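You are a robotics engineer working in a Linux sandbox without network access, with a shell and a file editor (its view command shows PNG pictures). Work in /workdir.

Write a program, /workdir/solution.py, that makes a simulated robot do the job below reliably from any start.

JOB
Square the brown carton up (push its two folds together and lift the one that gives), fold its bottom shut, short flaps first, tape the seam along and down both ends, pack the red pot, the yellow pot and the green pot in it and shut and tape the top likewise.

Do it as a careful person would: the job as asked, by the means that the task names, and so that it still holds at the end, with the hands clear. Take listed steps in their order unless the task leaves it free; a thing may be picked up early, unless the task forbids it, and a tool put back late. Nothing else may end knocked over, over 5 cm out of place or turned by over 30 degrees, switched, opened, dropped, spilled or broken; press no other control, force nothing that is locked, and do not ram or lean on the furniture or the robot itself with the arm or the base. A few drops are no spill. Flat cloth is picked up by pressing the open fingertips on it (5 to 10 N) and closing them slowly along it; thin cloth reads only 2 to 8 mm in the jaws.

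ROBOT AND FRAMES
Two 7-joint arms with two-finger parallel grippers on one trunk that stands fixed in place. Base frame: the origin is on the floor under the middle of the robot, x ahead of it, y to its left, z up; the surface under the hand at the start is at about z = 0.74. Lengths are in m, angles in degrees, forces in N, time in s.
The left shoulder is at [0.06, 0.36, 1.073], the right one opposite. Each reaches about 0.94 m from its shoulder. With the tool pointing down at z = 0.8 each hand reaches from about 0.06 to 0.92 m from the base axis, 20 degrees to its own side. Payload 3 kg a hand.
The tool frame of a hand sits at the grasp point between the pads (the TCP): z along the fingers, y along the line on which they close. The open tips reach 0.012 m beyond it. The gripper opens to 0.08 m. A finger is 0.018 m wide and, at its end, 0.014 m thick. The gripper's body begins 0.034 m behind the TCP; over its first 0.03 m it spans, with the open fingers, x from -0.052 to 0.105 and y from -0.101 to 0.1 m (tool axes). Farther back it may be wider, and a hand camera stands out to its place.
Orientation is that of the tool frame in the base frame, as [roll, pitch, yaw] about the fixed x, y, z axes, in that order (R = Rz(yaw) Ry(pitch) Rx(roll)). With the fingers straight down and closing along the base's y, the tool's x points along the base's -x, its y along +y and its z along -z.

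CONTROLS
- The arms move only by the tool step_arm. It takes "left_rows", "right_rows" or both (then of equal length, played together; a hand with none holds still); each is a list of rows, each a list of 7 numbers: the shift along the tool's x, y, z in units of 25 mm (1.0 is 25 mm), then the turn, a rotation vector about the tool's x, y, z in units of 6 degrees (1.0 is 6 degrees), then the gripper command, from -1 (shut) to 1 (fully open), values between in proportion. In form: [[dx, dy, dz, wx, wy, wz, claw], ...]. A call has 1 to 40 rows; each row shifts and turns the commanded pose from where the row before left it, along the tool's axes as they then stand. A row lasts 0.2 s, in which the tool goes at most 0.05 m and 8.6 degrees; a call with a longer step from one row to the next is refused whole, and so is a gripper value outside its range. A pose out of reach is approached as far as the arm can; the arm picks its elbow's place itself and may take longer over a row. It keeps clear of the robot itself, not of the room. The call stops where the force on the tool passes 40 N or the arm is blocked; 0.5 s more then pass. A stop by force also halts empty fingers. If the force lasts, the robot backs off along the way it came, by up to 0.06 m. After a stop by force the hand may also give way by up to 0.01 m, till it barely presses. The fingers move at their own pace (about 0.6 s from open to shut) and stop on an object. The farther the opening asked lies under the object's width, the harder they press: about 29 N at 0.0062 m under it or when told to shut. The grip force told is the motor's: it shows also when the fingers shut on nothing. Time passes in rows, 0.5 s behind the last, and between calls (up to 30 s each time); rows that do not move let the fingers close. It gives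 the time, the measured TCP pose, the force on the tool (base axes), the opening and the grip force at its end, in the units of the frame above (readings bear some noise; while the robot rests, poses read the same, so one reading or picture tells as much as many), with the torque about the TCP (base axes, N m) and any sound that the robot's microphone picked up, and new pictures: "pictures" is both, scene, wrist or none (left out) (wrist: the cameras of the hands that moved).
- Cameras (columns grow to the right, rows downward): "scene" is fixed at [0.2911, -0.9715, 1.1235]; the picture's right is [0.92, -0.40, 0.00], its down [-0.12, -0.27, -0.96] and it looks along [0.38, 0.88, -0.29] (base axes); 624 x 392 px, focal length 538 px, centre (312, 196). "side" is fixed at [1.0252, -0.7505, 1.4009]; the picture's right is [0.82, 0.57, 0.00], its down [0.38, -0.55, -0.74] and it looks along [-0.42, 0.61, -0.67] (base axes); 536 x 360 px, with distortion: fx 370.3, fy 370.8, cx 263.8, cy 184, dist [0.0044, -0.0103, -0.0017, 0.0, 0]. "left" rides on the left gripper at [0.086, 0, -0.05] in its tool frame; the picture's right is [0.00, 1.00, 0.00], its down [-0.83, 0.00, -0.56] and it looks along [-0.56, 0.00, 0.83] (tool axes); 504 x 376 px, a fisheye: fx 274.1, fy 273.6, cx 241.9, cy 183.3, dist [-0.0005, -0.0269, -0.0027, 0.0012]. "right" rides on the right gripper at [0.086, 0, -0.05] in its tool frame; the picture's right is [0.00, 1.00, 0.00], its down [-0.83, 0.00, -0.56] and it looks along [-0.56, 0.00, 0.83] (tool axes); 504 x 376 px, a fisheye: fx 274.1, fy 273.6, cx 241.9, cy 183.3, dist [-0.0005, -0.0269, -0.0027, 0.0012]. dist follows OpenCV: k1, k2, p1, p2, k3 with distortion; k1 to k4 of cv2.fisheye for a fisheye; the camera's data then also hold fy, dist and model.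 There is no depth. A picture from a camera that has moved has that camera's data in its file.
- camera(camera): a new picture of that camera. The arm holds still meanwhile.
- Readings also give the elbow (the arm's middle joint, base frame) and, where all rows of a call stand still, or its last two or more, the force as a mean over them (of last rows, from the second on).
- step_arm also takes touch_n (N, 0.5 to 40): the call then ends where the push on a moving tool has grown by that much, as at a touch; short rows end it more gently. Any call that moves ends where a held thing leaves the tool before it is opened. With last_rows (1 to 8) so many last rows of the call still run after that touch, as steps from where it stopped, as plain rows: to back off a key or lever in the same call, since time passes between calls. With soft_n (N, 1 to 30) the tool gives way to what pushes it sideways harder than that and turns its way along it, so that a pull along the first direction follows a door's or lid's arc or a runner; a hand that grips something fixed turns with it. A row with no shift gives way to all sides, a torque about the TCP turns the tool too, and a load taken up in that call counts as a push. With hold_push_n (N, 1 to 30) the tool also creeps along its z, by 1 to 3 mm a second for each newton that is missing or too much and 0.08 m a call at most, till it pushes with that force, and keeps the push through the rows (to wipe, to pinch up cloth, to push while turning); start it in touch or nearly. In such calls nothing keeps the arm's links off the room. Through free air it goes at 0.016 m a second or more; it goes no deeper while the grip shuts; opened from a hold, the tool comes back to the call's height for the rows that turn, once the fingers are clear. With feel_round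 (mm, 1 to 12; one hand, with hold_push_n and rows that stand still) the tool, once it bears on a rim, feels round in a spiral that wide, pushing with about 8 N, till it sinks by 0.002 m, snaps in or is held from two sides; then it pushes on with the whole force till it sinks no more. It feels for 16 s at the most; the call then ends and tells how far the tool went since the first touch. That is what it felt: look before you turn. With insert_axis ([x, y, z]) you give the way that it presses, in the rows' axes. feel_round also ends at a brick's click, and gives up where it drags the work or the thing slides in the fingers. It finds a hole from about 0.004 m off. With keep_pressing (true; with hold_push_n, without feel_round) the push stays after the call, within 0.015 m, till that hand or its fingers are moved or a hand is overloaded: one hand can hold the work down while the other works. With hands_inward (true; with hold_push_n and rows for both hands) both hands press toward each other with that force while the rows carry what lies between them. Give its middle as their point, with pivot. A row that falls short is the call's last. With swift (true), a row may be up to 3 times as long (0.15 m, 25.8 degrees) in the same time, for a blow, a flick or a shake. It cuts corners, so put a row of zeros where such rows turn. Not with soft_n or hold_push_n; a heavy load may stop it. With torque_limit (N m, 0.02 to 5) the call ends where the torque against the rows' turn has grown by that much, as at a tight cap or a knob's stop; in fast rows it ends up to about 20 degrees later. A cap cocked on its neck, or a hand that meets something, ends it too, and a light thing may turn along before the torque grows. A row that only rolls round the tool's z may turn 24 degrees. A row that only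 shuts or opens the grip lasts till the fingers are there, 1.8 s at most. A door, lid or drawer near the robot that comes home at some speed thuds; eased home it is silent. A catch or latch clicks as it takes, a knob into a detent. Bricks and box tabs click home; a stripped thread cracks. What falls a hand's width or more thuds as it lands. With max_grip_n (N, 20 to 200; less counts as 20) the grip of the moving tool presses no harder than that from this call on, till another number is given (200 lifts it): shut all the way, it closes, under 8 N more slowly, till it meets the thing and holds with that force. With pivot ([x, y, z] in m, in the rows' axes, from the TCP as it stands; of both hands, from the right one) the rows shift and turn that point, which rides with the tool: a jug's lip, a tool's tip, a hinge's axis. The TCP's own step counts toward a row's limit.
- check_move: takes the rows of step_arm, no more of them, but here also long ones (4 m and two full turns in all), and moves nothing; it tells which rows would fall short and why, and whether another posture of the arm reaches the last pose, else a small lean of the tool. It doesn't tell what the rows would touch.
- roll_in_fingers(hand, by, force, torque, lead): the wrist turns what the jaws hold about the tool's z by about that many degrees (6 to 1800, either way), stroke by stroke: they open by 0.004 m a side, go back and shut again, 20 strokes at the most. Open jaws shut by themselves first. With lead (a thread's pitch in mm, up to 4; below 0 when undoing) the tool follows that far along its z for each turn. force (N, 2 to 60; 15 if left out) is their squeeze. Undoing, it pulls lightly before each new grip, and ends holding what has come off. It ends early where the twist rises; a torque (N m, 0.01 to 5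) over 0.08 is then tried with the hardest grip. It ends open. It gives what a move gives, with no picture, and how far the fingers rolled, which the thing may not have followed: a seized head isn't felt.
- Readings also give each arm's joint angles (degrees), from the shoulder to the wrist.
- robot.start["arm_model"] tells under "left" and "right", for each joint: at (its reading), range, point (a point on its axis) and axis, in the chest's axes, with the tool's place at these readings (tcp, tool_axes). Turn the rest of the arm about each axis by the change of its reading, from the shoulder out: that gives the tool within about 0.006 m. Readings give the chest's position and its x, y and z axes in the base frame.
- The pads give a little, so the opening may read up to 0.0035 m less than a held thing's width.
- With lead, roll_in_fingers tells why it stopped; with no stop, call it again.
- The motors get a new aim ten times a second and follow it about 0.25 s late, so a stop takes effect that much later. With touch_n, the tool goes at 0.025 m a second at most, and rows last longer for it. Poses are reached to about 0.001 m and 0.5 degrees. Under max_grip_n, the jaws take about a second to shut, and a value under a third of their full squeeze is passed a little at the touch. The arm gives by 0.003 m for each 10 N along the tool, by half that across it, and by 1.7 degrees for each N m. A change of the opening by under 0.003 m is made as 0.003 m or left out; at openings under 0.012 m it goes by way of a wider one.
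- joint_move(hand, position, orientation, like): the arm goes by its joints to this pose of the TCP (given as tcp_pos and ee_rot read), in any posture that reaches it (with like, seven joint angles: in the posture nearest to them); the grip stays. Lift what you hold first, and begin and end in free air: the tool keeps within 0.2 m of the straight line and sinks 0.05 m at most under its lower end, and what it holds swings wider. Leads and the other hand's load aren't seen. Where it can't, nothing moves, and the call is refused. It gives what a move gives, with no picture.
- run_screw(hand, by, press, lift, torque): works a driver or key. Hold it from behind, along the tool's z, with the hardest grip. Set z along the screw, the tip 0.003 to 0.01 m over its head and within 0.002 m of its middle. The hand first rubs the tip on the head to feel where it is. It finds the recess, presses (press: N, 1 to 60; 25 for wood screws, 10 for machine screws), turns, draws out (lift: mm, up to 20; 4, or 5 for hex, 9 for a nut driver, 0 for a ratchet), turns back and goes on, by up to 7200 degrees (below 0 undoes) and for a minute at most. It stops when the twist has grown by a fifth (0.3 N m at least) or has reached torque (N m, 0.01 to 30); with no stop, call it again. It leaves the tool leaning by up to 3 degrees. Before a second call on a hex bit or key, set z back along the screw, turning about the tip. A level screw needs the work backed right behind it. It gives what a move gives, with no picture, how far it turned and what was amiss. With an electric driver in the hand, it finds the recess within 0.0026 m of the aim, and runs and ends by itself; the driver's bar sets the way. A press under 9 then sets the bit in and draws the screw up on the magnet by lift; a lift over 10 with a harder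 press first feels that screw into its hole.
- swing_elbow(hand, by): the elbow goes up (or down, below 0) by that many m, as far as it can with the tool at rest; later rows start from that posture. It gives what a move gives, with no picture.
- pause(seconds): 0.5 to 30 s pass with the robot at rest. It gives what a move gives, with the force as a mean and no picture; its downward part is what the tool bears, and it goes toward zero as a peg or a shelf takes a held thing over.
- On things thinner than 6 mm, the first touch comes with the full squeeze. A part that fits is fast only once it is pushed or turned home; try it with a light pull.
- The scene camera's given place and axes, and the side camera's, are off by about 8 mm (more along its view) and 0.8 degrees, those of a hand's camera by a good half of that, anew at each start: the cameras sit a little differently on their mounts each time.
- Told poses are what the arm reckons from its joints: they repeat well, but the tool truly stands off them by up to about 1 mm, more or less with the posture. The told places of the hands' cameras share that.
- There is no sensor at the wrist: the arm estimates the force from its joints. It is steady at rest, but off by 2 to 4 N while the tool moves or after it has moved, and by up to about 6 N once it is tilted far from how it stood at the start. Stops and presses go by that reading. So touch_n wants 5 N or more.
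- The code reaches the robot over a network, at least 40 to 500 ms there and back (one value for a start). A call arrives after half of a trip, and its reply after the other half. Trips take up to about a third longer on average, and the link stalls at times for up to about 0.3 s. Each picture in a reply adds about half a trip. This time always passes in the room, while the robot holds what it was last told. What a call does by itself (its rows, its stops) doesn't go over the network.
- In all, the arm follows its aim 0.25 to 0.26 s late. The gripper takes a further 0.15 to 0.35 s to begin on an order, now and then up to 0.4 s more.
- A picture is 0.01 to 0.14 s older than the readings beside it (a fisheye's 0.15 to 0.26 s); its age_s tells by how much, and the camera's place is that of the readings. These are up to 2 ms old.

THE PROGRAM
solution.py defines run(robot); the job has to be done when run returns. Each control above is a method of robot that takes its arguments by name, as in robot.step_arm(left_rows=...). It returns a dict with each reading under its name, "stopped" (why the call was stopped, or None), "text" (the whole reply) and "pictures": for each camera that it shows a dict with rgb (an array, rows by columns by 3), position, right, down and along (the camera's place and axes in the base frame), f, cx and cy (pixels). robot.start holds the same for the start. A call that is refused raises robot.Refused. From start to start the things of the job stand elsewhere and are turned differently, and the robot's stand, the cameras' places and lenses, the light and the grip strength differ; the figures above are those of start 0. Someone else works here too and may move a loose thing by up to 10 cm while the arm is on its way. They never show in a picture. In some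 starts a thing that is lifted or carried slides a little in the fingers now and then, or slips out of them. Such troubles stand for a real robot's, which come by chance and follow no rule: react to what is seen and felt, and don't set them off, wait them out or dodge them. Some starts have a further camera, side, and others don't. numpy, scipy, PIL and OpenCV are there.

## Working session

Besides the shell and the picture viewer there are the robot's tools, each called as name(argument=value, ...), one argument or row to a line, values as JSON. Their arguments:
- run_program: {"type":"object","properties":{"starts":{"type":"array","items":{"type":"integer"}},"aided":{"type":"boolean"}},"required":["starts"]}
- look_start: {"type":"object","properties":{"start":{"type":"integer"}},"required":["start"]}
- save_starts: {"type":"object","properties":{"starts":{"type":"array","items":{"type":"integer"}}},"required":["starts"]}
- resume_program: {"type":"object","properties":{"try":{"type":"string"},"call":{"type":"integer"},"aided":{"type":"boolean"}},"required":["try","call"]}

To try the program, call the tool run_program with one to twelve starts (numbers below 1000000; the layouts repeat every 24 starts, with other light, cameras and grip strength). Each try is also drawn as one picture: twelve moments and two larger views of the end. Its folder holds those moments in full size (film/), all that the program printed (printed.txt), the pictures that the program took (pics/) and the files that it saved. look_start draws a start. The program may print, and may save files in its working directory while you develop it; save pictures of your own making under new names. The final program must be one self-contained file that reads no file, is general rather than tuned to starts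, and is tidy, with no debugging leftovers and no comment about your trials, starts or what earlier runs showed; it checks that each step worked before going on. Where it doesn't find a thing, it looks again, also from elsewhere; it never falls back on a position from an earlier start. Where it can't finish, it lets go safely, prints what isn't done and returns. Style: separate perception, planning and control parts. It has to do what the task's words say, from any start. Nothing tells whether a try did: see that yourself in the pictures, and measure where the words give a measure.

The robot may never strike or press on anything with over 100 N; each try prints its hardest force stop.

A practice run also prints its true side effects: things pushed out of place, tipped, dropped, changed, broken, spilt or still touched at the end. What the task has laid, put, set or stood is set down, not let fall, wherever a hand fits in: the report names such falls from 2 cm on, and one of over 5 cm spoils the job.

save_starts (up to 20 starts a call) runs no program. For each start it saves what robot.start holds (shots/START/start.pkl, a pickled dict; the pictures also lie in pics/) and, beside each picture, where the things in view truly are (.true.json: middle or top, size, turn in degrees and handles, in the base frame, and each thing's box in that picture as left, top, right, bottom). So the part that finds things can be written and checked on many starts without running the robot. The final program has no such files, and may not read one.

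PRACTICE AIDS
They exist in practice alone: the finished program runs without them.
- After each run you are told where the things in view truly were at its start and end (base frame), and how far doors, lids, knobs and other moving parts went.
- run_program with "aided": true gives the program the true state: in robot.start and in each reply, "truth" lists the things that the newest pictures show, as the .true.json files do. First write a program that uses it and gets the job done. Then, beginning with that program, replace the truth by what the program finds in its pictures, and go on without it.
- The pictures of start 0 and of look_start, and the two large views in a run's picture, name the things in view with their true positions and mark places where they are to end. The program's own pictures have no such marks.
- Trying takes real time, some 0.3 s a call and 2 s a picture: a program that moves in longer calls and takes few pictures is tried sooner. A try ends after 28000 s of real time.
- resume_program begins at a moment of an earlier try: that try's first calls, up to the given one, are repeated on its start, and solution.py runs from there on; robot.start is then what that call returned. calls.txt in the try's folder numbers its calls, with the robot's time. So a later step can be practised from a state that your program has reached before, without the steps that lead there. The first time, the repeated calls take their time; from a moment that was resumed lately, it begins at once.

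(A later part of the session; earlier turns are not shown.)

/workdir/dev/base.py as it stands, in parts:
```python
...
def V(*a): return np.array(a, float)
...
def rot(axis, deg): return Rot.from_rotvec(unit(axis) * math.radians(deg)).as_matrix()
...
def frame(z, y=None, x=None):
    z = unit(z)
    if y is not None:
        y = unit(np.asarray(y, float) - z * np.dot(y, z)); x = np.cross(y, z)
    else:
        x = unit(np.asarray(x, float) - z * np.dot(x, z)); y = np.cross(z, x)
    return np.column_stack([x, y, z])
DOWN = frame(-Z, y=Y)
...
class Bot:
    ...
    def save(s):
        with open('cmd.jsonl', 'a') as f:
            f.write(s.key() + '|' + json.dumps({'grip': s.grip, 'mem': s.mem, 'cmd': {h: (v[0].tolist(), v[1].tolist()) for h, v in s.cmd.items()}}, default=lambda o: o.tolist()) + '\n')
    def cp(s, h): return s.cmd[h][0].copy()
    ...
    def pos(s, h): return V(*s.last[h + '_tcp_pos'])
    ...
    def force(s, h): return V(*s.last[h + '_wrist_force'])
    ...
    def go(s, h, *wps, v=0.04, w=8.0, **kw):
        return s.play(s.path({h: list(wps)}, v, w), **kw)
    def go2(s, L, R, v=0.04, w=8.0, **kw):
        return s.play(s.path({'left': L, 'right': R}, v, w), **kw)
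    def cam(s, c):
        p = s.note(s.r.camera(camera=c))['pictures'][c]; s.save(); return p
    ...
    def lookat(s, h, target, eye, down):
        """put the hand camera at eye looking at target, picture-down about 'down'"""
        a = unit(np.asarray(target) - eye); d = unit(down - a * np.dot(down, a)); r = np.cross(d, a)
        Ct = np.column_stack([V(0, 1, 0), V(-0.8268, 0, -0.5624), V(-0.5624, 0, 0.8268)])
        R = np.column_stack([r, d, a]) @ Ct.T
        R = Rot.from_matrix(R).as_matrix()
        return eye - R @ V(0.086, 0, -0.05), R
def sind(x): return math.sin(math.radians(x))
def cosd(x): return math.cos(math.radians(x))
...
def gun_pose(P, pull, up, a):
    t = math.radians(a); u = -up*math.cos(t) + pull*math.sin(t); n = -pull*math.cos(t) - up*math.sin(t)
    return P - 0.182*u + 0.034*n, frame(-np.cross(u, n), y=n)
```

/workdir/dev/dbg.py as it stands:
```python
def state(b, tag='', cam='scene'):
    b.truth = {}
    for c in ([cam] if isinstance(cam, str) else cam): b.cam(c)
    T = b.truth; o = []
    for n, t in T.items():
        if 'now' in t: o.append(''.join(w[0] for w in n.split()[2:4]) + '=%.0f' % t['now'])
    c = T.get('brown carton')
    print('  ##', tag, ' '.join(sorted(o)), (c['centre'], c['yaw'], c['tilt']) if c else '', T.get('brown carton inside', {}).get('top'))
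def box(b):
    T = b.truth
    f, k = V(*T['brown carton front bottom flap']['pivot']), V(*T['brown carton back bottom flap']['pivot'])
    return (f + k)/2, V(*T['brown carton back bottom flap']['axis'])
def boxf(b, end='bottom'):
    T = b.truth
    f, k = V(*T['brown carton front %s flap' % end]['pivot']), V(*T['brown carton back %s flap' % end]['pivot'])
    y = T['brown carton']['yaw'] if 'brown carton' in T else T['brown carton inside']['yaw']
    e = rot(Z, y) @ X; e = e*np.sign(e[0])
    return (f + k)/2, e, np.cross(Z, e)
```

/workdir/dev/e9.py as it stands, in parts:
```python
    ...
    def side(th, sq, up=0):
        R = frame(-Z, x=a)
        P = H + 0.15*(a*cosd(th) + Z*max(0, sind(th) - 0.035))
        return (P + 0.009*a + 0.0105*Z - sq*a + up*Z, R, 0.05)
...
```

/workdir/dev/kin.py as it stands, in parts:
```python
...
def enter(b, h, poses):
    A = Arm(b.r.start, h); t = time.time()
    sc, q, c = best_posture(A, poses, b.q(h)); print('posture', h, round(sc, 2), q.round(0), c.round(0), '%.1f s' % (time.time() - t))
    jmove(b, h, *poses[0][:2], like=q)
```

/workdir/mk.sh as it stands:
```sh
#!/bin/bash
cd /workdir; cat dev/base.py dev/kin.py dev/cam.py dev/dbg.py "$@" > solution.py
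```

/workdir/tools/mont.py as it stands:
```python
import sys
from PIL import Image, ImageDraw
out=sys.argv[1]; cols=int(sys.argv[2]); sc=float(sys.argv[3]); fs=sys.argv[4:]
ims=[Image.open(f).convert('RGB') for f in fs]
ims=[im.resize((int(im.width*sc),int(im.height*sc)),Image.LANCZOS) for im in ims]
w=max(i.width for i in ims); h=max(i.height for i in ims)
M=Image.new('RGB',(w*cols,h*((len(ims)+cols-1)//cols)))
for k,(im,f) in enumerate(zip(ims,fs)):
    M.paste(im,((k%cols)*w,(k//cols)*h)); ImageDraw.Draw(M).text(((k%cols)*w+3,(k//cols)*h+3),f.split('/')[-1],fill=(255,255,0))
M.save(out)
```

View /workdir/v/a.png

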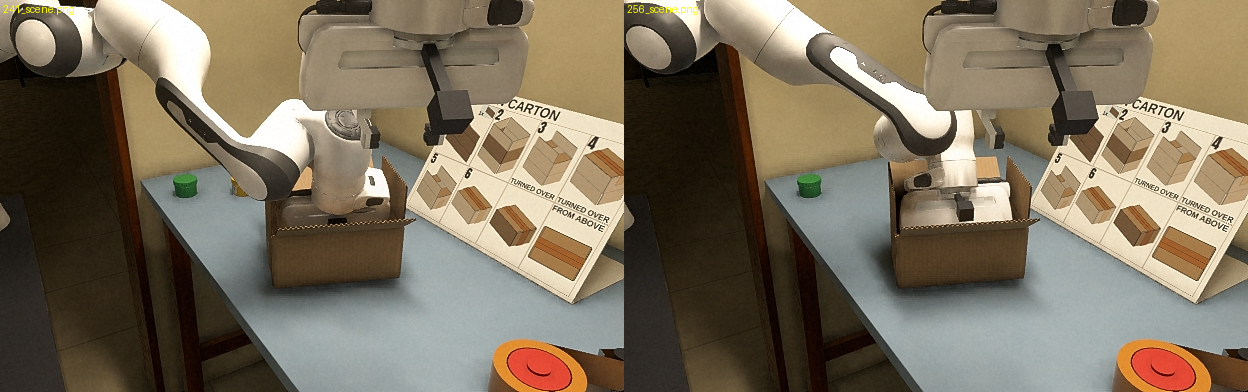

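```bash
cd /workdir
cat > dev/steps1.py <<'E'
def shorts(b, M, E_, L_, rep):
    def push(s, d, h, g, lean=12):
        R = frame(-Z*cosd(lean) + s*L_*sind(lean), x=-s*L_)
        return (M + (h - 0.004 + 0.009*sind(lean))*Z + s*E_*(0.1115 - d + 0.014 + g/2) - 0.012*R[:,2], R, g)
    def both(W, **kw): b.go2([push(-1, *w) for w in W], [push(1, *w) for w in W], **kw)
    for h, s in (('right', 1), ('left', -1)): enter(b, h, [push(s, -0.018, 0.13, 0.02), push(s, 0, 0.05, 0.02), push(s, 0.034, -0.037, 0.08)])
    both([(-0.018, 0.13, 0.02), (-0.018, 0.05, 0.02)], v=0.03)
    for W in [[(0.0, 0.05, 0.03), (0.01, 0.048, 0.045), (0.02, 0.044, 0.06), (0.03, 0.035, 0.08), (0.034, 0.02, 0.08), (0.034, 0.002, 0.08)], [(0.034, -0.037, 0.08)], [(0.026, -0.037, 0.08)]]:
        both(W, v=0.007, hold=1); rep(W[-1])
    both([(0.034, -0.035, 0.08), (0.034, 0.03, 0.08), (0.02, 0.13, 0.08)], v=0.015, hold=1); rep('released', ['scene', 'side'])

def longs(b, M, E_, L_, rep, start):
    def push(s, ph, r=0.055, off=0.0, lean=35, up=0):
        R = frame(-Z*cosd(lean) - s*L_*sind(lean), x=s*L_)
        n = s*L_*cosd(ph) + Z*sind(ph); t = -s*L_*sind(ph) + Z*cosd(ph)
        if ph < 0:
            tip = M + s*0.077*L_ + 0.076*t + 0.0015*n + (0.009 + off)*s*L_ - (0.021 + 0.002)*Z
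        else:
            tip = M + s*0.077*L_ + r*t + (0.0015 + off)*n + 0.009*R[:,0]*np.clip(np.dot(R[:,0], n)*8, -1, 1)
        return (tip - 0.012*R[:,2] + up*Z, R, 0.05)
    def both(W, **kw): b.go2([push(1, *w) for w in W], [push(-1, *w) for w in W], **kw)
    for h, s in (('left', 1), ('right', -1)): enter(b, h, [push(s, start, 0.055, 0.015, 0, 0.08), push(s, start, 0.055, 0, 0), push(s, 0, 0.055, 0, 0), push(s, 30), push(s, 90)])
    both([(start, 0.055, 0.015, 0, 0.08), (start, 0.055, 0.015, 0)], v=0.02)
    for W in [[(a, 0.055, 0, 0) for a in (start, -40, -25, -10)], [(0, 0.055, 0, 0), (10, 0.055, 0, 5), (20, 0.055, 0, 20), (30,)], [(45,), (60,), (75, 0.05), (90, 0.05)]]:
        both(W, v=0.008, w=4, hold=1); rep(W[-1])
    both([(75, 0.05), (60,), (45,), (30,), (15,), (15, 0.11, 0.02)], v=0.02, hold=1); rep('released', ['scene', 'side'])

def tape(b, M, E_, L_, rep, gun):
    u = rot(Z, gun['yaw']) @ X; n = np.cross(Z, u); G = V(*gun['handles'][0]) + 0.052*u; Rg = frame(-Z, y=n)
    T = M + 0.0015*Z; W = 0.1135 + 0.012
    def gp(e, h, a): return gun_pose(T + e*E_ + h*Z, -E_, Z, a)
    pre = gun_pose(M + 0.15*E_ + 0.005*Z - 0.1*L_, -E_, Z, 0)
    enter(b, 'right', [(G + 0.2*Z, Rg), (G, Rg), (G + 0.25*Z, Rg), pre, gp(W, -0.055, 0), gp(W, 0.016, 0), gp(-0.1, 0, -15), gp(-W, 0.01, -60), gp(-W, -0.058, -60), gp(-W, -0.058, -35)])
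    RL = frame(-Z, y=L_); H = M - 0.08*E_
    b.go('left', (H + 0.12*Z + 0.06*L_, None, 0.07))
    enter(b, 'left', [(H + 0.12*Z, RL), (H, RL)])
    b.go('left', (H + 0.06*Z, RL, 0.07), v=0.02); b.go('left', (H + 0.004*Z, RL), v=0.008, hold=1); rep('held')
    b.go('right', (G + 0.05*Z, Rg, 0.06), (G, Rg), hold=1); b.go('right', (None, None, 0), hold=4, max_grip_n=200)
    b.go('right', (G + 0.25*Z, Rg), v=0.03)
    b.go('right', pre, v=0.02, w=5); b.go('right', gp(W + 0.02, -0.055, 0), v=0.02, hold=1); rep('ready')
    b.go('right', gp(W - 0.009, -0.055, 0), v=0.004, hold=1); rep('wall')
    b.go('right', gp(W - 0.009, -0.002, 0), gp(W - 0.011, 0.008, 0), gp(W - 0.016, 0.017, 0), gp(0.098, 0.017, -5), gp(0.095, 0.006, -10), gp(0.05, 0.006, -10), v=0.005, hold=1); rep('top')
    b.go('left', (b.cp('left') + 0.04*Z, None), (b.cp('left') + 0.08*Z + 0.15*L_, None), v=0.03)
    RL = frame(-Z*cosd(35) - L_*sind(35), x=L_)
    hold = T + 0.058*L_ + 0.02*E_ + 0.009*sind(35)*Z - 0.012*RL[:,2]
    enter(b, 'left', [(hold + 0.1*Z + 0.08*L_, RL), (hold, RL)])
    b.go('right', gp(0.0, 0.006, -10), gp(-0.05, 0.006, -10), gp(-0.103, 0.006, -15), v=0.015, hold=1)
    b.go('left', (hold + 0.015*Z, RL, 0.08), v=0.03); b.go('left', (hold - 0.01*Z, RL), v=0.005, hold=1); rep('left on')
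    b.go('right', gp(-0.104, 0.015, -20), gp(-0.12, 0.015, -60), gp(-0.131, 0.008, -60), gp(-W - 0.006, -0.012, -60), gp(-W + 0.005, -0.014, -60), gp(-W + 0.005, -0.058, -60), v=0.005, w=6, hold=1); rep('down')
    for a in (-45, -35):
        b.go('right', gp(-W + 0.005 - max(0, 0.023*cosd(a) + 0.014*sind(a) - 0.012), -0.058, a), v=0.004, w=3, hold=1); rep(a)
    b.go('right', gp(-W - 0.04, -0.058, -35), v=0.008, hold=1); rep('away')
    b.go('left', (b.cp('left') + 0.1*Z + 0.1*L_, None))
    b.go('right', (b.cp('right') + 0.12*Z - 0.03*E_, None), (b.cp('right') + 0.12*Z - 0.25*L_ + 0.15*E_, None), (G + 0.2*Z, Rg), (G + 0.03*Z, Rg), v=0.03, w=6)
    b.go('right', (G, Rg), v=0.008, hold=1); b.go('right', (None, None, 0.06), hold=3); b.go('right', (G + 0.25*Z, Rg))
E
cat > dev/e27.py <<'E'
def run(robot):
    b = Bot(robot); b.quiet = True
    def rep(tag, c='scene'):
        snd = b.last.pop('heard', '')
        state(b, '%s F %s %s err %s %s' % (tag, b.force('left'), b.force('right'), ((b.pos('right') - b.cp('right'))*1000).round(0), snd), c)
        if not isinstance(c, str): print('     ', [(n[0], t['centre'], t['tilt']) for n, t in b.truth.items() if 'pot' in n])
    rep('start', ['scene', 'side', 'left'])
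    b.go('left', (b.cp('left') + V(-0.05, 0.15, 0.06), None))
    shorts(b, *boxf(b, 'top'), rep)
    longs(b, *boxf(b, 'top'), rep, -53)
    M, E_, L_ = boxf(b, 'top')
    tape(b, M, E_, L_, rep, {'yaw': 10, 'handles': [[0.55, -0.589, 0.769]]})
    p, R = b.lookat('right', M - 0.11*E_ - 0.02*Z, M - 0.22*E_ + 0.1*Z, Z + E_)
    b.go('right', (p + 0.05*Z, R), (p, R), hold=1); b.cam('right')
    p, R = b.lookat('right', M + 0.11*E_ - 0.02*Z, M + 0.19*E_ + 0.13*Z - 0.03*L_, Z + L_ - E_)
    b.go('right', (b.cp('right') + 0.08*Z, None), (p + 0.05*Z, R), (p, R), hold=1); b.cam('right')
    b.go('right', (V(0.6, -0.4, 1.1), DOWN)); rep('end', ['scene', 'side'])
E
cat dev/steps1.py dev/e27.py > /tmp/x.py; ./mk.sh /tmp/x.py
```

```text
(no output)
```

resume_program(
  try="043_start6",
  call=226,
  aided=true,
)

```text
start 6: the program ran to its end; ended at 571 s after 72 calls; force stops 1, the hardest at 40 N; side effects: none; picture: runs/044_start6/film.png
truly, at the start (base frame, m): brown carton middle [0.62, -0.145, 0.742], turned -90.0 degrees; red pot middle [0.74, 0.18, 0.76], turned 10.0 degrees; brown carton inside top [0.575, -0.145, 0.818], turned -90.0 degrees; yellow pot middle [0.798, 0.011, 0.76], turned -132.0 degrees; green pot middle [0.5, 0.101, 0.76], turned 128.0 degrees; brown carton back wall middle [0.62, -0.295, 0.751], turned to 178.0 degrees (shut 90.0, open 0.0); brown carton back top flap middle [0.709, -0.295, 0.751], turned to 0.0 degrees (shut 90.0, open 0.0); brown carton right wall middle [0.62, -0.33, 0.744], turned to 2.0 degrees (shut 90.0, open 0.0); brown carton back bottom flap middle [0.531, -0.295, 0.751], turned to 0.0 degrees (shut 90.0, open 0.0); brown carton right top flap middle [0.705, -0.33, 0.744],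 turned to -0.0 degrees (shut 90.0, open 0.0); brown carton right bottom flap middle [0.535, -0.33, 0.744], turned to -0.0 degrees (shut 90.0, open 0.0); brown carton left wall middle [0.62, -0.11, 0.748], turned to 2.0 degrees (shut 90.0, open 0.0); brown carton front top flap middle [0.709, -0.145, 0.742], turned to 0.0 degrees (shut 90.0, open 0.0); brown carton front bottom flap middle [0.531, -0.145, 0.742], turned to 0.0 degrees (shut 90.0, open 0.0); brown carton left top flap middle [0.705, -0.11, 0.748], turned to 0.0 degrees (shut 90.0, open 0.0); brown carton left bottom flap middle [0.535, -0.11, 0.748], turned to 0.0 degrees (shut 90.0, open 0.0)
truly, at the end (base frame, m): brown carton middle [0.666, -0.048, 0.792], turned -22.0 degrees; red pot middle [0.652, -0.096, 0.764], turned 10.0 degrees; yellow pot middle [0.628, -0.146, 0.764], turned -45.0 degrees; green pot middle [0.639, -0.116, 0.804], turned 129.0 degrees; brown carton front top flap middle [0.652, -0.084, 0.843], turned to 90.3 degrees (shut 90.0, open 0.0); brown carton right top flap middle [0.706, -0.146, 0.839], turned to 90.5 degrees (shut 90.0, open 0.0); brown carton left top flap middle [0.569, -0.093, 0.839], turned to 90.5 degrees (shut 90.0, open 0.0); brown carton back top flap middle [0.622, -0.155, 0.843], turned to 90.2 degrees (shut 90.0, open 0.0); brown carton front bottom flap middle [0.652, -0.084, 0.742], turned to 90.2 degrees (shut 90.0, open 0.0); brown carton right wall middle [0.741, -0.161, 0.792], turned to 90.5 degrees (shut 90.0, open 0.0); brown carton left wall middle [0.533, -0.078, 0.792], turned to 90.5 degrees (shut 90.0, open 0.0); brown carton right bottom flap middle [0.706, -0.146, 0.746], turned to 90.2 degrees (shut 90.0, open 0.0); brown carton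 left bottom flap middle [0.569, -0.093, 0.747], turned to 91.4 degrees (shut 90.0, open 0.0); brown carton back wall middle [0.608, -0.191, 0.792], turned to 89.5 degrees (shut 90.0, open 0.0); brown carton back bottom flap middle [0.622, -0.155, 0.742], turned to 90.1 degrees (shut 90.0, open 0.0); red tape gun middle [0.639, -0.556, 0.769], turned 10.0 degrees
truly, parts that move: brown carton back wall turns from 90 (shut) to 0 (open) degrees: 178 at the start, 89.5 to 178 on the way, 89.5 at the end; brown carton back top flap turns from 90 (shut) to 0 (open) degrees: 0 at the start, -104.2 to 90.4 on the way, 90.2 at the end; brown carton right wall turns from 90 (shut) to 0 (open) degrees: 2 at the start, 2 to 90.5 on the way, 90.5 at the end; brown carton back bottom flap turns from 90 (shut) to 0 (open) degrees: 0 at the start, 0 to 90.5 on the way, 90.1 at the end; brown carton right top flap turns from 90 (shut) to 0 (open) degrees: -0 at the start, -0 to 159.9 on the way, 90.5 at the end; brown carton right bottom flap turns from 90 (shut) to 0 (open) degrees: -0 at the start, -0 to 96.2 on the way, 90.2 at the end; brown carton left wall turns from 90 (shut) to 0 (open) degrees: 2 at the start, 2 to 90.5 on the way, 90.5 at the end; brown carton front top flap turns from 90 (shut) to 0 (open) degrees: 0 at the start, -101.9 to 90.4 on the way, 90.3 at the end
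151, 0.764], 0), ('g', [0.636, -0.121, 0.804], 0)]
posture right 0.47 [-74.  21.  55. 117. -22.  52. -17.] [-60.  45.  79. 150. 123.  44. -46.] 0.9 s
jmove right [ 0.6017 -0.579   0.9688] [-71.8  20.5  52.6 117.  -20.9  52.  -17.9] None
posture left 0.75 [-85. -57. 107.  92.  56.  75.  -9.] [-89. -64. 116.  93.  63.  65. -12.] 0.1 s
jmove left [ 0.5604 -0.094   0.9632] [-86.  -55.5 108.4  91.6  54.4  74.1  -8.7] None
  ## held F [-4.9  3.2 23.5] [ 0.9 -0.8  0.2] err [0. 1. 0.]  bb=90 bt=90 bw=90 fb=90 ft=90 lb=92 lt=90 lw=90 rb=92 rt=90 rw=90 ([0.664, -0.053, 0.792], -22.0, 90) None
  ## ready F [-4.9  3.  24.1] [ 0.   0.4 -3.8] err [0. 1. 0.]  bb=90 bt=90 bw=90 fb=90 ft=90 lb=92 lt=90 lw=90 rb=91 rt=90 rw=90 ([0.664, -0.053, 0.792], -22.0, 90) None
  ## wall F [-4.9  2.9 24. ] [ 6.7 -0.7 -4.1] err [ 2. -2.  1.] rip bb=90 bt=90 bw=90 fb=90 ft=90 lb=92 lt=90 lw=90 rb=91 rt=90 rw=90 ([0.664, -0.053, 0.792], -22.0, 90) None
  ## top F [-3.3  2.1 22.8] [ 2.9  0.3 11.1] err [0. 1. 5.] snap, rip, rip, rip, rip bb=90 bt=90 bw=90 fb=90 ft=90 lb=92 lt=91 lw=90 rb=90 rt=91 rw=90 ([0.664, -0.054, 0.792], -22.0, 90) None
posture left 0.75 [-126.  -56.  126.   73.   77.   88. -118.] [-122.  -63.  131.   73.   82.   78. -118.] 0.2 s
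jmove left [0.7071 0.0025 0.9593] [-125.7  -56.   125.3   72.9   76.8   88.4 -117.8] None
  ## left on F [-8.7  3.1 22.9] [ 2.   0.  12.4] err [1. 1. 5.] rip, rip, rip bb=90 bt=90 bw=90 fb=90 ft=90 lb=92 lt=91 lw=90 rb=90 rt=91 rw=90 ([0.664, -0.053, 0.792], -22.0, 90) None
  ## down F [-4.1  0.6 21.5] [-3.9  3.7 -0.9] err [-2.  1.  1.] rip, rip, snap, rip bb=90 bt=90 bw=90 fb=90 ft=90 lb=92 lt=91 lw=90 rb=90 rt=91 rw=90 ([0.666, -0.054, 0.792], -22.0, 90) None
  ## -45 F [-3.6  0.6 21.3] [-3.3  3.3 -4.6] err [-1.  1.  0.]  bb=90 bt=90 bw=90 fb=90 ft=90 lb=92 lt=91 lw=90 rb=90 rt=91 rw=90 ([0.666, -0.054, 0.792], -22.0, 90) None
  ## -35 F [-2.6 -0.1 20.9] [-8.8  4.9  0.8] err [-3.  3.  1.] snap bb=90 bt=90 bw=90 fb=90 ft=90 lb=92 lt=91 lw=90 rb=90 rt=91 rw=90 ([0.666, -0.054, 0.792], -22.0, 90) None
  ## away F [-3.4  0.4 21.5] [ 1.3  1.5 -3.9] err [ 1. -0.  1.]  bb=90 bt=90 bw=90 fb=90 ft=90 lb=92 lt=90 lw=90 rb=90 rt=91 rw=90 ([0.666, -0.054, 0.792], -22.0, 90) None
  ## end F [-1.4  0.3 -0.7] [ 1.4 -0.3  0.2] err [1. 0. 3.]  bb=90 bt=90 bw=90 fb=90 ft=90 lb=91 lt=90 lw=90 rb=90 rt=90 rw=90 ([0.666, -0.048, 0.792], -22.0, 90) None
      [('r', [0.652, -0.096, 0.764], 0), ('y', [0.628, -0.146, 0.764], 0), ('g', [0.639, -0.116, 0.804], 0)]
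```

```bash
cd /workdir; head -22 runs/044_start6/printed.txt | cut -c1-250; F=$(ls runs/044_start6/pics/*right.png); python3 tools/mont.py v/a.png 3 1 $F $(ls runs/044_start6/pics/*side.png | tail -1); tail -1 runs/044_start6/calls.txt
```

```text
  ## start F [-0.8 -1.   0.1] [1.5 0.5 1.6] err [ 1.  1. -1.]  bb=90 bt=-53 bw=90 fb=91 ft=-52 lb=94 lt=-0 lw=90 rb=95 rt=-0 rw=90 ([0.664, -0.053, 0.792], -22.0, 90) None
      [('r', [0.649, -0.1, 0.764], 1), ('y', [0.624, -0.15, 0.764], 0), ('g', [0.636, -0.121, 0.804], 1)]
posture right 0.83 [ 13.  35.  -2.  83.  13.  56. -63.] [ 14.  46.  -0.  91.  16.  37. -67.] 0.2 s
jmove right [ 0.7752 -0.1843  0.9827] [ 12.2  34.8  -0.5  83.5  12.4  55.8 -62.6] None
posture left 0.93 [ -75.  -35.  108.  112.   52.   63. -102.] [ -91.  -51.  128.  108.   68.   54. -112.] 0.2 s
jmove left [ 0.4922 -0.064   0.9829] [ -74.6  -35.2  108.1  112.6   51.7   62.9 -102. ] None
  ## (0.034, 0.002, 0.08) F [ 4.1 -1.5  7.4] [-3.1  0.7  7. ] err [-1.  3.  3.]  bb=90 bt=-53 bw=90 fb=91 ft=-52 lb=94 lt=81 lw=90 rb=95 rt=84 rw=90 ([0.665, -0.054, 0.792], -23.0, 90) None
  ## (0.034, -0.037, 0.08) F [ 0.7 -1.2  6.5] [-1.1 -0.2  4.7] err [-0.  1.  1.]  bb=90 bt=-53 bw=90 fb=91 ft=-52 lb=93 lt=153 lw=90 rb=94 rt=150 rw=90 ([0.665, -0.054, 0.792], -23.0, 90) None
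  ## (0.026, -0.037, 0.08) F [ 2.5 -1.4  2. ] [-3.4  1.8  1.2] err [-2.  2. -2.]  bb=90 bt=-53 bw=90 fb=91 ft=-52 lb=93 lt=164 lw=90 rb=94 rt=160 rw=90 ([0.665, -0.054, 0.792], -23.0, 90) None
  ## released F [-1.4  1.3  0. ] [ 1.5 -0.7 -0.2] err [-1.  0. -0.]  bb=90 bt=-53 bw=90 fb=90 ft=-52 lb=93 lt=90 lw=90 rb=94 rt=88 rw=90 ([0.664, -0.054, 0.792], -22.0, 90) None
      [('r', [0.649, -0.101, 0.764], 1), ('y', [0.624, -0.151, 0.764], 0), ('g', [0.636, -0.122, 0.804], 0)]
posture left 0.86 [-111.  -55.  118.   80.   49.   74. -108.] [-120.  -57.  140.   79.   76.   71. -117.] 0.3 s
jmove left [0.6955 0.0265 0.9564] [-111.1  -55.7  118.    79.5   49.2   74.  -108. ] None
posture right 0.86 [ 23.   4. -13. 132.   1.  44. -60.] [   8.   25.   12.  123.   68.   23. -112.] 0.3 s
jmove right [ 0.5733 -0.2755  0.9571] [ 17.4   4.2  -8.1 131.7   0.8  43.9 -59.1] None
  ## (-10, 0.055, 0, 0) F [-1.1  1.4  2. ] [-0.4 -1.1  1.2] err [-0.  1.  0.]  bb=90 bt=-10 bw=90 fb=90 ft=-9 lb=93 lt=90 lw=90 rb=94 rt=88 rw=90 ([0.664, -0.054, 0.792], -22.0, 90) None
  ## (30,) F [0.1 0.1 2.9] [ 1.9 -1.2  1.5] err [-0.  0.  1.]  bb=90 bt=30 bw=90 fb=90 ft=30 lb=92 lt=90 lw=90 rb=93 rt=88 rw=90 ([0.664, -0.053, 0.792], -22.0, 90) None
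  ## (90, 0.05) F [0.3 3.4 6.4] [ 2.8 -1.4  6.9] err [1. 0. 2.]  bb=90 bt=88 bw=90 fb=90 ft=88 lb=92 lt=90 lw=90 rb=93 rt=90 rw=90 ([0.664, -0.053, 0.792], -22.0, 90) None
  ## released F [-0.7  1.6 -0.4] [ 1.7 -0.3  0.9] err [0. 0. 0.]  bb=90 bt=37 bw=90 fb=90 ft=39 lb=92 lt=90 lw=90 rb=93 rt=88 rw=90 ([0.664, -0.053, 0.792], -22.0, 90) None
      [('r', [0.649, -0.101, 0.764], 0), ('y', [0.624, -0.151, 0.764], 0), ('g', [0.636, -0.121, 0.804], 0)]
posture right 0.47 [-74.  21.  55. 117. -22.  52. -17.] [-60.  45.  79. 150. 123.  44. -46.] 0.9 s
jmove right [ 0.6017 -0.579   0.9688] [-71.8  20.5  52.6 117.  -20.9  52.  -17.9] None
298 570.8 s camera
```

View /workdir/v/a.png

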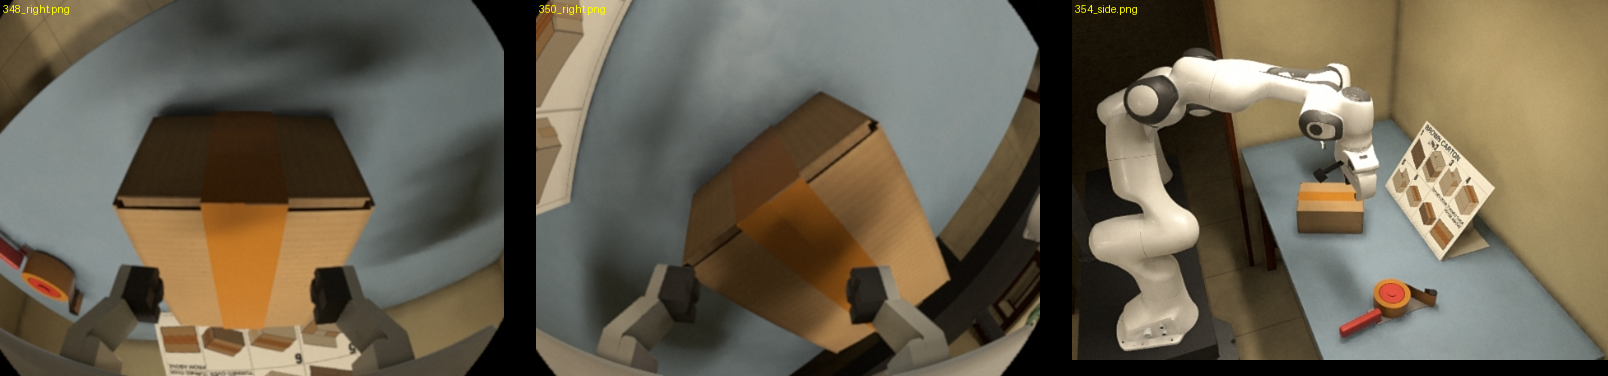

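```bash
cd /workdir
python3 - <<'E'
from PIL import Image, ImageOps
import glob
a=Image.open('/workdir/runs/036_start6/pics/196_scene.png').crop((420,70,624,310)).resize((816,960),Image.LANCZOS)
b=Image.open('/workdir/runs/044_start6/pics/348_right.png').crop((170,95,320,230)).point(lambda v:min(255,v*2.2)).resize((530,477),Image.LANCZOS)
c=Image.open('/workdir/runs/044_start6/pics/350_right.png').crop((160,100,310,235)).point(lambda v:min(255,v*1.6)).resize((530,477),Image.LANCZOS)
o=Image.new('RGB',(1350,960)); o.paste(a,(0,0)); o.paste(b,(820,0)); o.paste(c,(820,480)); o.save('/workdir/v/a.png')
E
```

```text
(no output)
```

View /workdir/v/a.png

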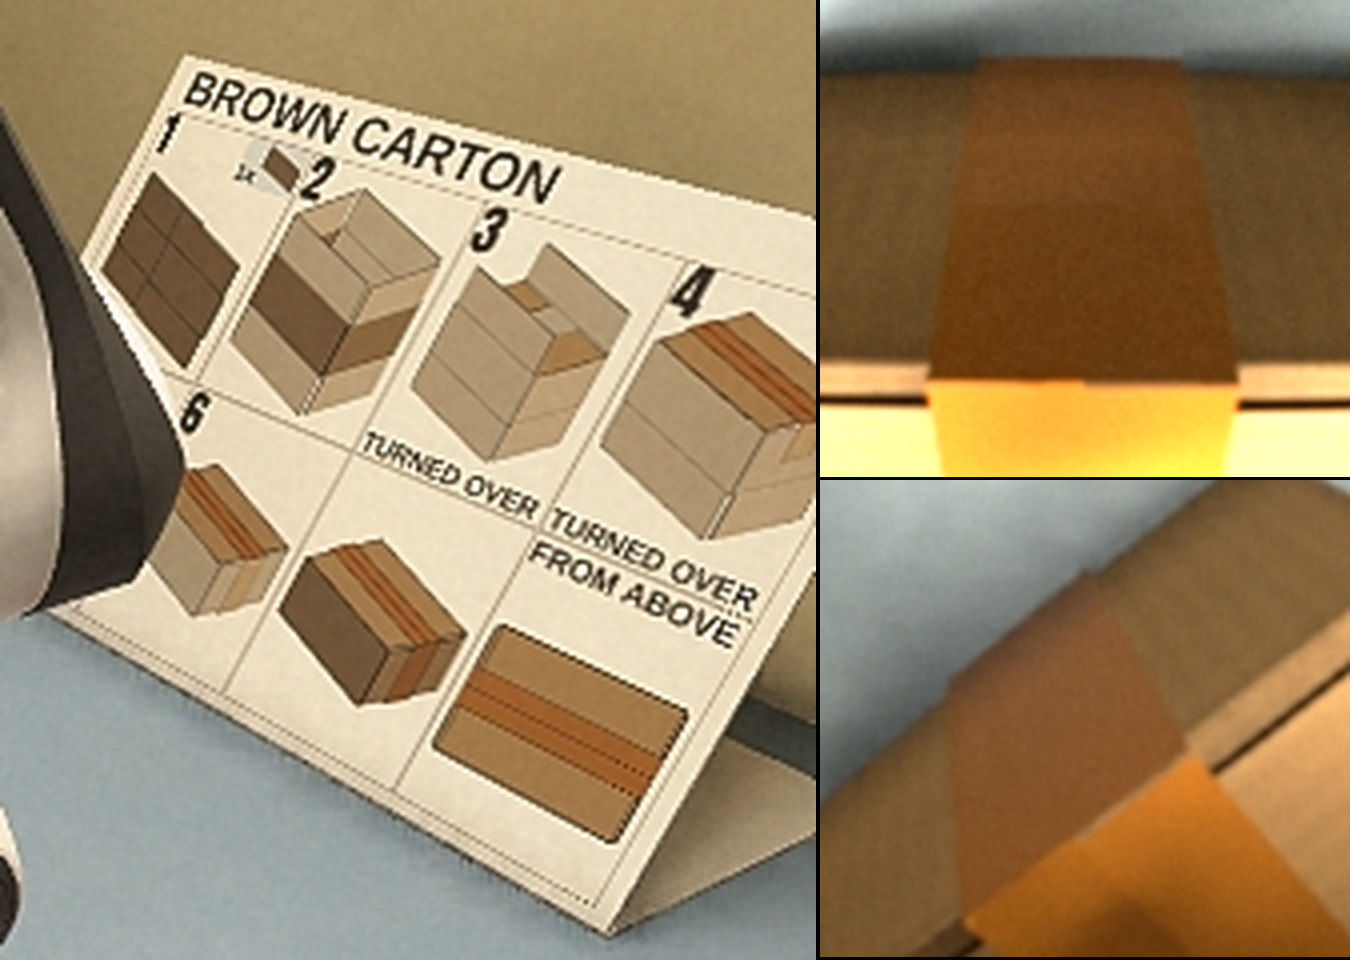

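```bash
cd /workdir; sed -n '/^26[0-9] /p;/^27[0-9] /p' runs/044_start6/calls.txt | tr '\n' ';'; cat > dev/e28.py <<'E'
def run(robot):
    b = Bot(robot); b.quiet = True
    M = V(0.634, -0.124, 0.843); E_ = rot(Z, -22.2) @ X; L_ = np.cross(Z, E_)
    T = M + 0.0015*Z; W = 0.1135 + 0.012
    def gp(e, h, a): return gun_pose(T + e*E_ + h*Z, -E_, Z, a)
    def step(*w):
        b.last.pop('heard', ''); b.go('right', gp(*w), v=0.005, w=6)
        print(np.round(w, 3), b.force('right'), ((b.pos('right') - b.cp('right'))*1000).round(0), b.last.get('heard', ''))
    print(b.cp('right'), gp(W + 0.02, -0.055, 0)[0])
    for h in np.arange(-0.055, 0, 0.01): step(W - 0.009, h, 0)
    for w in [(W - 0.011, 0.008, 0), (W - 0.016, 0.017, 0), (0.098, 0.017, -5), (0.095, 0.006, -10), (0.075, 0.006, -10), (0.05, 0.006, -10)]: step(*w)
    b.go('left', (b.cp('left') + 0.04*Z, None), (b.cp('left') + 0.08*Z + 0.15*L_, None), v=0.03)
    RL = frame(-Z*cosd(35) - L_*sind(35), x=L_)
    hold = T + 0.058*L_ + 0.02*E_ + 0.009*sind(35)*Z - 0.012*RL[:,2]
    enter(b, 'left', [(hold + 0.1*Z + 0.08*L_, RL), (hold, RL)])
    b.go('right', gp(0.0, 0.006, -10), gp(-0.05, 0.006, -10), gp(-0.103, 0.006, -15), v=0.015, hold=1)
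    b.go('left', (hold + 0.015*Z, RL, 0.08), v=0.03); b.go('left', (hold - 0.01*Z, RL), v=0.005, hold=1)
    for w in [(-0.104, 0.015, -20), (-0.12, 0.015, -60), (-0.131, 0.008, -60), (-W - 0.006, -0.012, -60), (-W + 0.005, -0.014, -60)]: step(*w)
    for h in np.arange(-0.024, -0.06, -0.008): step(-W + 0.005, h, -60)
E
./mk.sh dev/e28.py; grep -n "ready" runs/044_start6/printed.txt | cut -c1-30; grep -c . runs/044_start6/calls.txt; python3 - <<'E'
import json,numpy as np
for l in open('/workdir/runs/044_start6/cmd.jsonl'):
    k,d=l.split('|'); t=float(k.split()[0])
    if 490<t<520: print(k)
E
```

```text
260 475.5 s camera;261 478.5 s step_arm;262 481.1 s step_arm;263 483.6 s step_arm;264 490.2 s step_arm;265 492.4 s step_arm;266 492.5 s camera;267 495.2 s step_arm;268 495.4 s camera;269 503.8 s step_arm;270 504.1 s camera;271 506.5 s step_arm;272 509.8 s joint_move;273 513.4 s step_arm;274 514.9 s step_arm;275 516.9 s step_arm;276 517.1 s camera;277 525.9 s step_arm;278 529.4 s step_arm;279 529.7 s camera;26:  ## ready F [-4.9  3.  24.
298
490.2 [0.5613, -0.0943, 0.857] [0.7676, -0.2857, 1.0303]
492.4 [0.5614, -0.0944, 0.857] [0.8013, -0.1907, 0.9716]
492.4 [0.5614, -0.0944, 0.857] [0.8013, -0.1907, 0.9716]
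495.2 [0.5614, -0.0944, 0.857] [0.7758, -0.182, 0.9724]
495.2 [0.5614, -0.0944, 0.857] [0.7758, -0.182, 0.9724]
503.8 [0.5615, -0.0944, 0.857] [0.6829, -0.1427, 1.0411]
503.8 [0.5615, -0.0944, 0.857] [0.6829, -0.1427, 1.0411]
506.5 [0.6156, 0.0449, 0.9275] [0.6832, -0.1428, 1.0411]
509.8 [0.7071, 0.0025, 0.9593] [0.6832, -0.1426, 1.0411]
513.4 [0.7069, 0.0025, 0.9594] [0.5276, -0.0795, 1.0401]
514.9 [0.6772, -0.0711, 0.8747] [0.5274, -0.0795, 1.0401]
516.9 [0.6772, -0.0713, 0.8598] [0.5268, -0.0794, 1.0402]
516.9 [0.6772, -0.0713, 0.8598] [0.5268, -0.0794, 1.0402]
```

resume_program(
  try="044_start6",
  call=266,
  aided=true,
)

```text
start 6: the program ran to its end; ended at 541 s after 27 calls; force stops 0; side effects: mail carton front top is still touched; mail gun is still touched; picture: runs/045_start6/film.png
truly, at the start (base frame, m): brown carton middle [0.62, -0.145, 0.742], turned -90.0 degrees; red pot middle [0.74, 0.18, 0.76], turned 10.0 degrees; brown carton inside top [0.575, -0.145, 0.818], turned -90.0 degrees; yellow pot middle [0.798, 0.011, 0.76], turned -132.0 degrees; green pot middle [0.5, 0.101, 0.76], turned 128.0 degrees; brown carton back wall middle [0.62, -0.295, 0.751], turned to 178.0 degrees (shut 90.0, open 0.0); brown carton back top flap middle [0.709, -0.295, 0.751], turned to 0.0 degrees (shut 90.0, open 0.0); brown carton right wall middle [0.62, -0.33, 0.744], turned to 2.0 degrees (shut 90.0, open 0.0); brown carton back bottom flap middle [0.531, -0.295, 0.751], turned to 0.0 degrees (shut 90.0, open 0.0); brown carton right top flap middle [0.705, -0.33, 0.744], turned to -0.0 degrees (shut 90.0, open 0.0); brown carton right bottom flap middle [0.535, -0.33, 0.744], turned to -0.0 degrees (shut 90.0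, open 0.0); brown carton left wall middle [0.62, -0.11, 0.748], turned to 2.0 degrees (shut 90.0, open 0.0); brown carton front top flap middle [0.709, -0.145, 0.742], turned to 0.0 degrees (shut 90.0, open 0.0); brown carton front bottom flap middle [0.531, -0.145, 0.742], turned to 0.0 degrees (shut 90.0, open 0.0); brown carton left top flap middle [0.705, -0.11, 0.748], turned to 0.0 degrees (shut 90.0, open 0.0); brown carton left bottom flap middle [0.535, -0.11, 0.748], turned to 0.0 degrees (shut 90.0, open 0.0)
truly, at the end (base frame, m): brown carton middle [0.666, -0.054, 0.792], turned -22.0 degrees; red pot middle [0.651, -0.102, 0.763], turned 10.0 degrees; yellow pot middle [0.626, -0.152, 0.763], turned -45.0 degrees; green pot middle [0.638, -0.122, 0.804], turned 129.0 degrees; brown carton front top flap middle [0.652, -0.09, 0.843], turned to 90.3 degrees (shut 90.0, open 0.0); red tape gun middle [0.431, -0.041, 0.904], turned -22.0 degrees; brown carton right top flap middle [0.705, -0.152, 0.839], turned to 90.6 degrees (shut 90.0, open 0.0); brown carton back top flap middle [0.621, -0.161, 0.843], turned to 90.3 degrees (shut 90.0, open 0.0); brown carton left top flap middle [0.568, -0.098, 0.839], turned to 90.5 degrees (shut 90.0, open 0.0); brown carton front bottom flap middle [0.651, -0.09, 0.742], turned to 90.2 degrees (shut 90.0, open 0.0); brown carton right wall middle [0.74, -0.167, 0.792], turned to 90.5 degrees (shut 90.0, open 0.0); brown carton right bottom flap middle [0.705, -0.153, 0.746], turned to 90.2 degrees (shut 90.0, open 0.0); brown carton back bottom flap middle [0.621, -0.161, 0.742], turned to 90.1 degrees (shut 90.0, open 0.0); brown carton back wall middle [0.607, -0.196, 0.792], turned to 89.5 degrees (shut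 90.0, open 0.0); brown carton left bottom flap middle [0.568, -0.098, 0.747], turned to 91.5 degrees (shut 90.0, open 0.0); brown carton left wall middle [0.533, -0.084, 0.792], turned to 90.5 degrees (shut 90.0, open 0.0)
truly, parts that move: brown carton back wall turns from 90 (shut) to 0 (open) degrees: 178 at the start, 89.5 to 178 on the way, 89.5 at the end; brown carton back top flap turns from 90 (shut) to 0 (open) degrees: 0 at the start, -52.9 to 90.4 on the way, 90.3 at the end; brown carton right wall turns from 90 (shut) to 0 (open) degrees: 2 at the start, 2 to 90.5 on the way, 90.5 at the end; brown carton back bottom flap turns from 90 (shut) to 0 (open) degrees: 0 at the start, 0 to 90.4 on the way, 90.1 at the end; brown carton right top flap turns from 90 (shut) to 0 (open) degrees: -0 at the start, -0 to 159.9 on the way, 90.6 at the end; brown carton right bottom flap turns from 90 (shut) to 0 (open) degrees: -0 at the start, -0 to 95 on the way, 90.2 at the end; brown carton left wall turns from 90 (shut) to 0 (open) degrees: 2 at the start, 2 to 90.5 on the way, 90.5 at the end; brown carton front top flap turns from 90 (shut) to 0 (open) degrees: 0 at the start, -52.1 to 90.4 on the way, 90.3 at the end
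[ 0.8009 -0.1912  0.9715] [ 0.8002 -0.1918  0.9715]
[ 0.116 -0.055  0.   ] [ 6.1 -0.2 -3.4] [ 2. -1.  0.] rip
[ 0.116 -0.045  0.   ] [ 5.  -1.  -5.4] [ 2. -2.  0.] snap, rip
[ 0.116 -0.035  0.   ] [ 5.8 -1.5 -3.5] [ 2. -2.  1.] rip
[ 0.116 -0.025  0.   ] [ 5.5 -0.9 -4.8] [ 2. -2.  1.] 
[ 0.116 -0.015  0.   ] [ 5.3 -1.7 -4.7] [ 2. -1. -0.] rip
[ 0.116 -0.005  0.   ] [ 5.3 -0.3 -5.3] [ 2. -2.  0.] 
[0.114 0.008 0.   ] [ 1.2  0.1 -3. ] [0. 0. 1.] rip
[0.11  0.017 0.   ] [ 1.1  1.2 -4. ] [-0.  1.  0.] 
[ 0.098  0.017 -5.   ] [ 1.5  0.3 -2.9] [-0.  1.  0.] 
[  0.095   0.006 -10.   ] [ 1.   0.7 11.2] [-1.  1.  6.] 
[  0.075   0.006 -10.   ] [3.4 0.9 9.5] [0. 1. 6.] rip
[  0.05    0.006 -10.   ] [ 3.  -0.8 12. ] [0. 1. 6.] rip
posture left 0.75 [-126.  -56.  126.   73.   76.   88. -118.] [-122.  -63.  131.   73.   82.   78. -118.] 0.2 s
jmove left [0.7072 0.003  0.9599] [-125.9  -55.9  125.5   72.9   76.5   88.3 -118. ] None
[ -0.104   0.015 -20.   ] [ 2.1  0.6 -3.6] [ 1.  1. -0.] 
[ -0.12    0.015 -60.   ] [ 0.9  0.7 -3.1] [-0.  0.  0.] 
[ -0.131   0.008 -60.   ] [ 1.5  1.1 -4.2] [-1.  0. -0.] 
[ -0.132  -0.012 -60.   ] [ 1.   0.9 -2.8] [-0.  1.  0.] 
[ -0.12   -0.014 -60.   ] [-5.9  3.3 -1.8] [-2.  1.  1.] rip
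[ -0.12   -0.024 -60.   ] [-5.3  3.8 -2. ] [-2.  2.  0.] rip
[ -0.12   -0.032 -60.   ] [-5.8  3.6 -1.6] [-2.  2.  1.] 
[ -0.12  -0.04 -60.  ] [-3.4  3.9 -0.9] [-2.  1. -0.] rip
[ -0.12   -0.048 -60.   ] [-3.8  3.2 -2. ] [-2.  1.  0.] 
[ -0.12   -0.056 -60.   ] [-5.   2.4 -1.4] [-2.  2.  1.] snap, rip
```

```bash
cd /workdir
for r in 036 037 038 039 040 041 043 044 045; do echo $r $(stat -c '%y' runs/${r}_start6/solution.py runs/${r}_start6/film.png | cut -c12-19) $(tail -1 runs/${r}_start6/calls.txt) $(ls runs/${r}_start6/pics | grep -c png); done; python3 tools/mont.py v/a.png 4 0.62 $(for s in 0 1 2 3 4 5 7 8 9 10 11 12 13 14 15 16; do echo shots/$s/pics/000_scene.png; done)
```

```text
036 00:13:48 00:00:00 159 294.3 s camera 9
037 00:17:18 00:00:00 165 298.8 s camera 12
038 00:19:51 00:00:00 177 312.0 s step_arm 8
039 00:21:43 00:00:00 165 301.6 s camera 12
040 00:25:01 00:00:00 186 332.4 s camera 12
041 00:27:25 00:00:00 237 415.7 s camera 27
043 00:31:08 00:00:00 226 417.4 s camera 26
044 00:35:01 00:00:00 298 570.8 s camera 27
045 00:41:09 00:00:00 293 540.6 s step_arm 1
```

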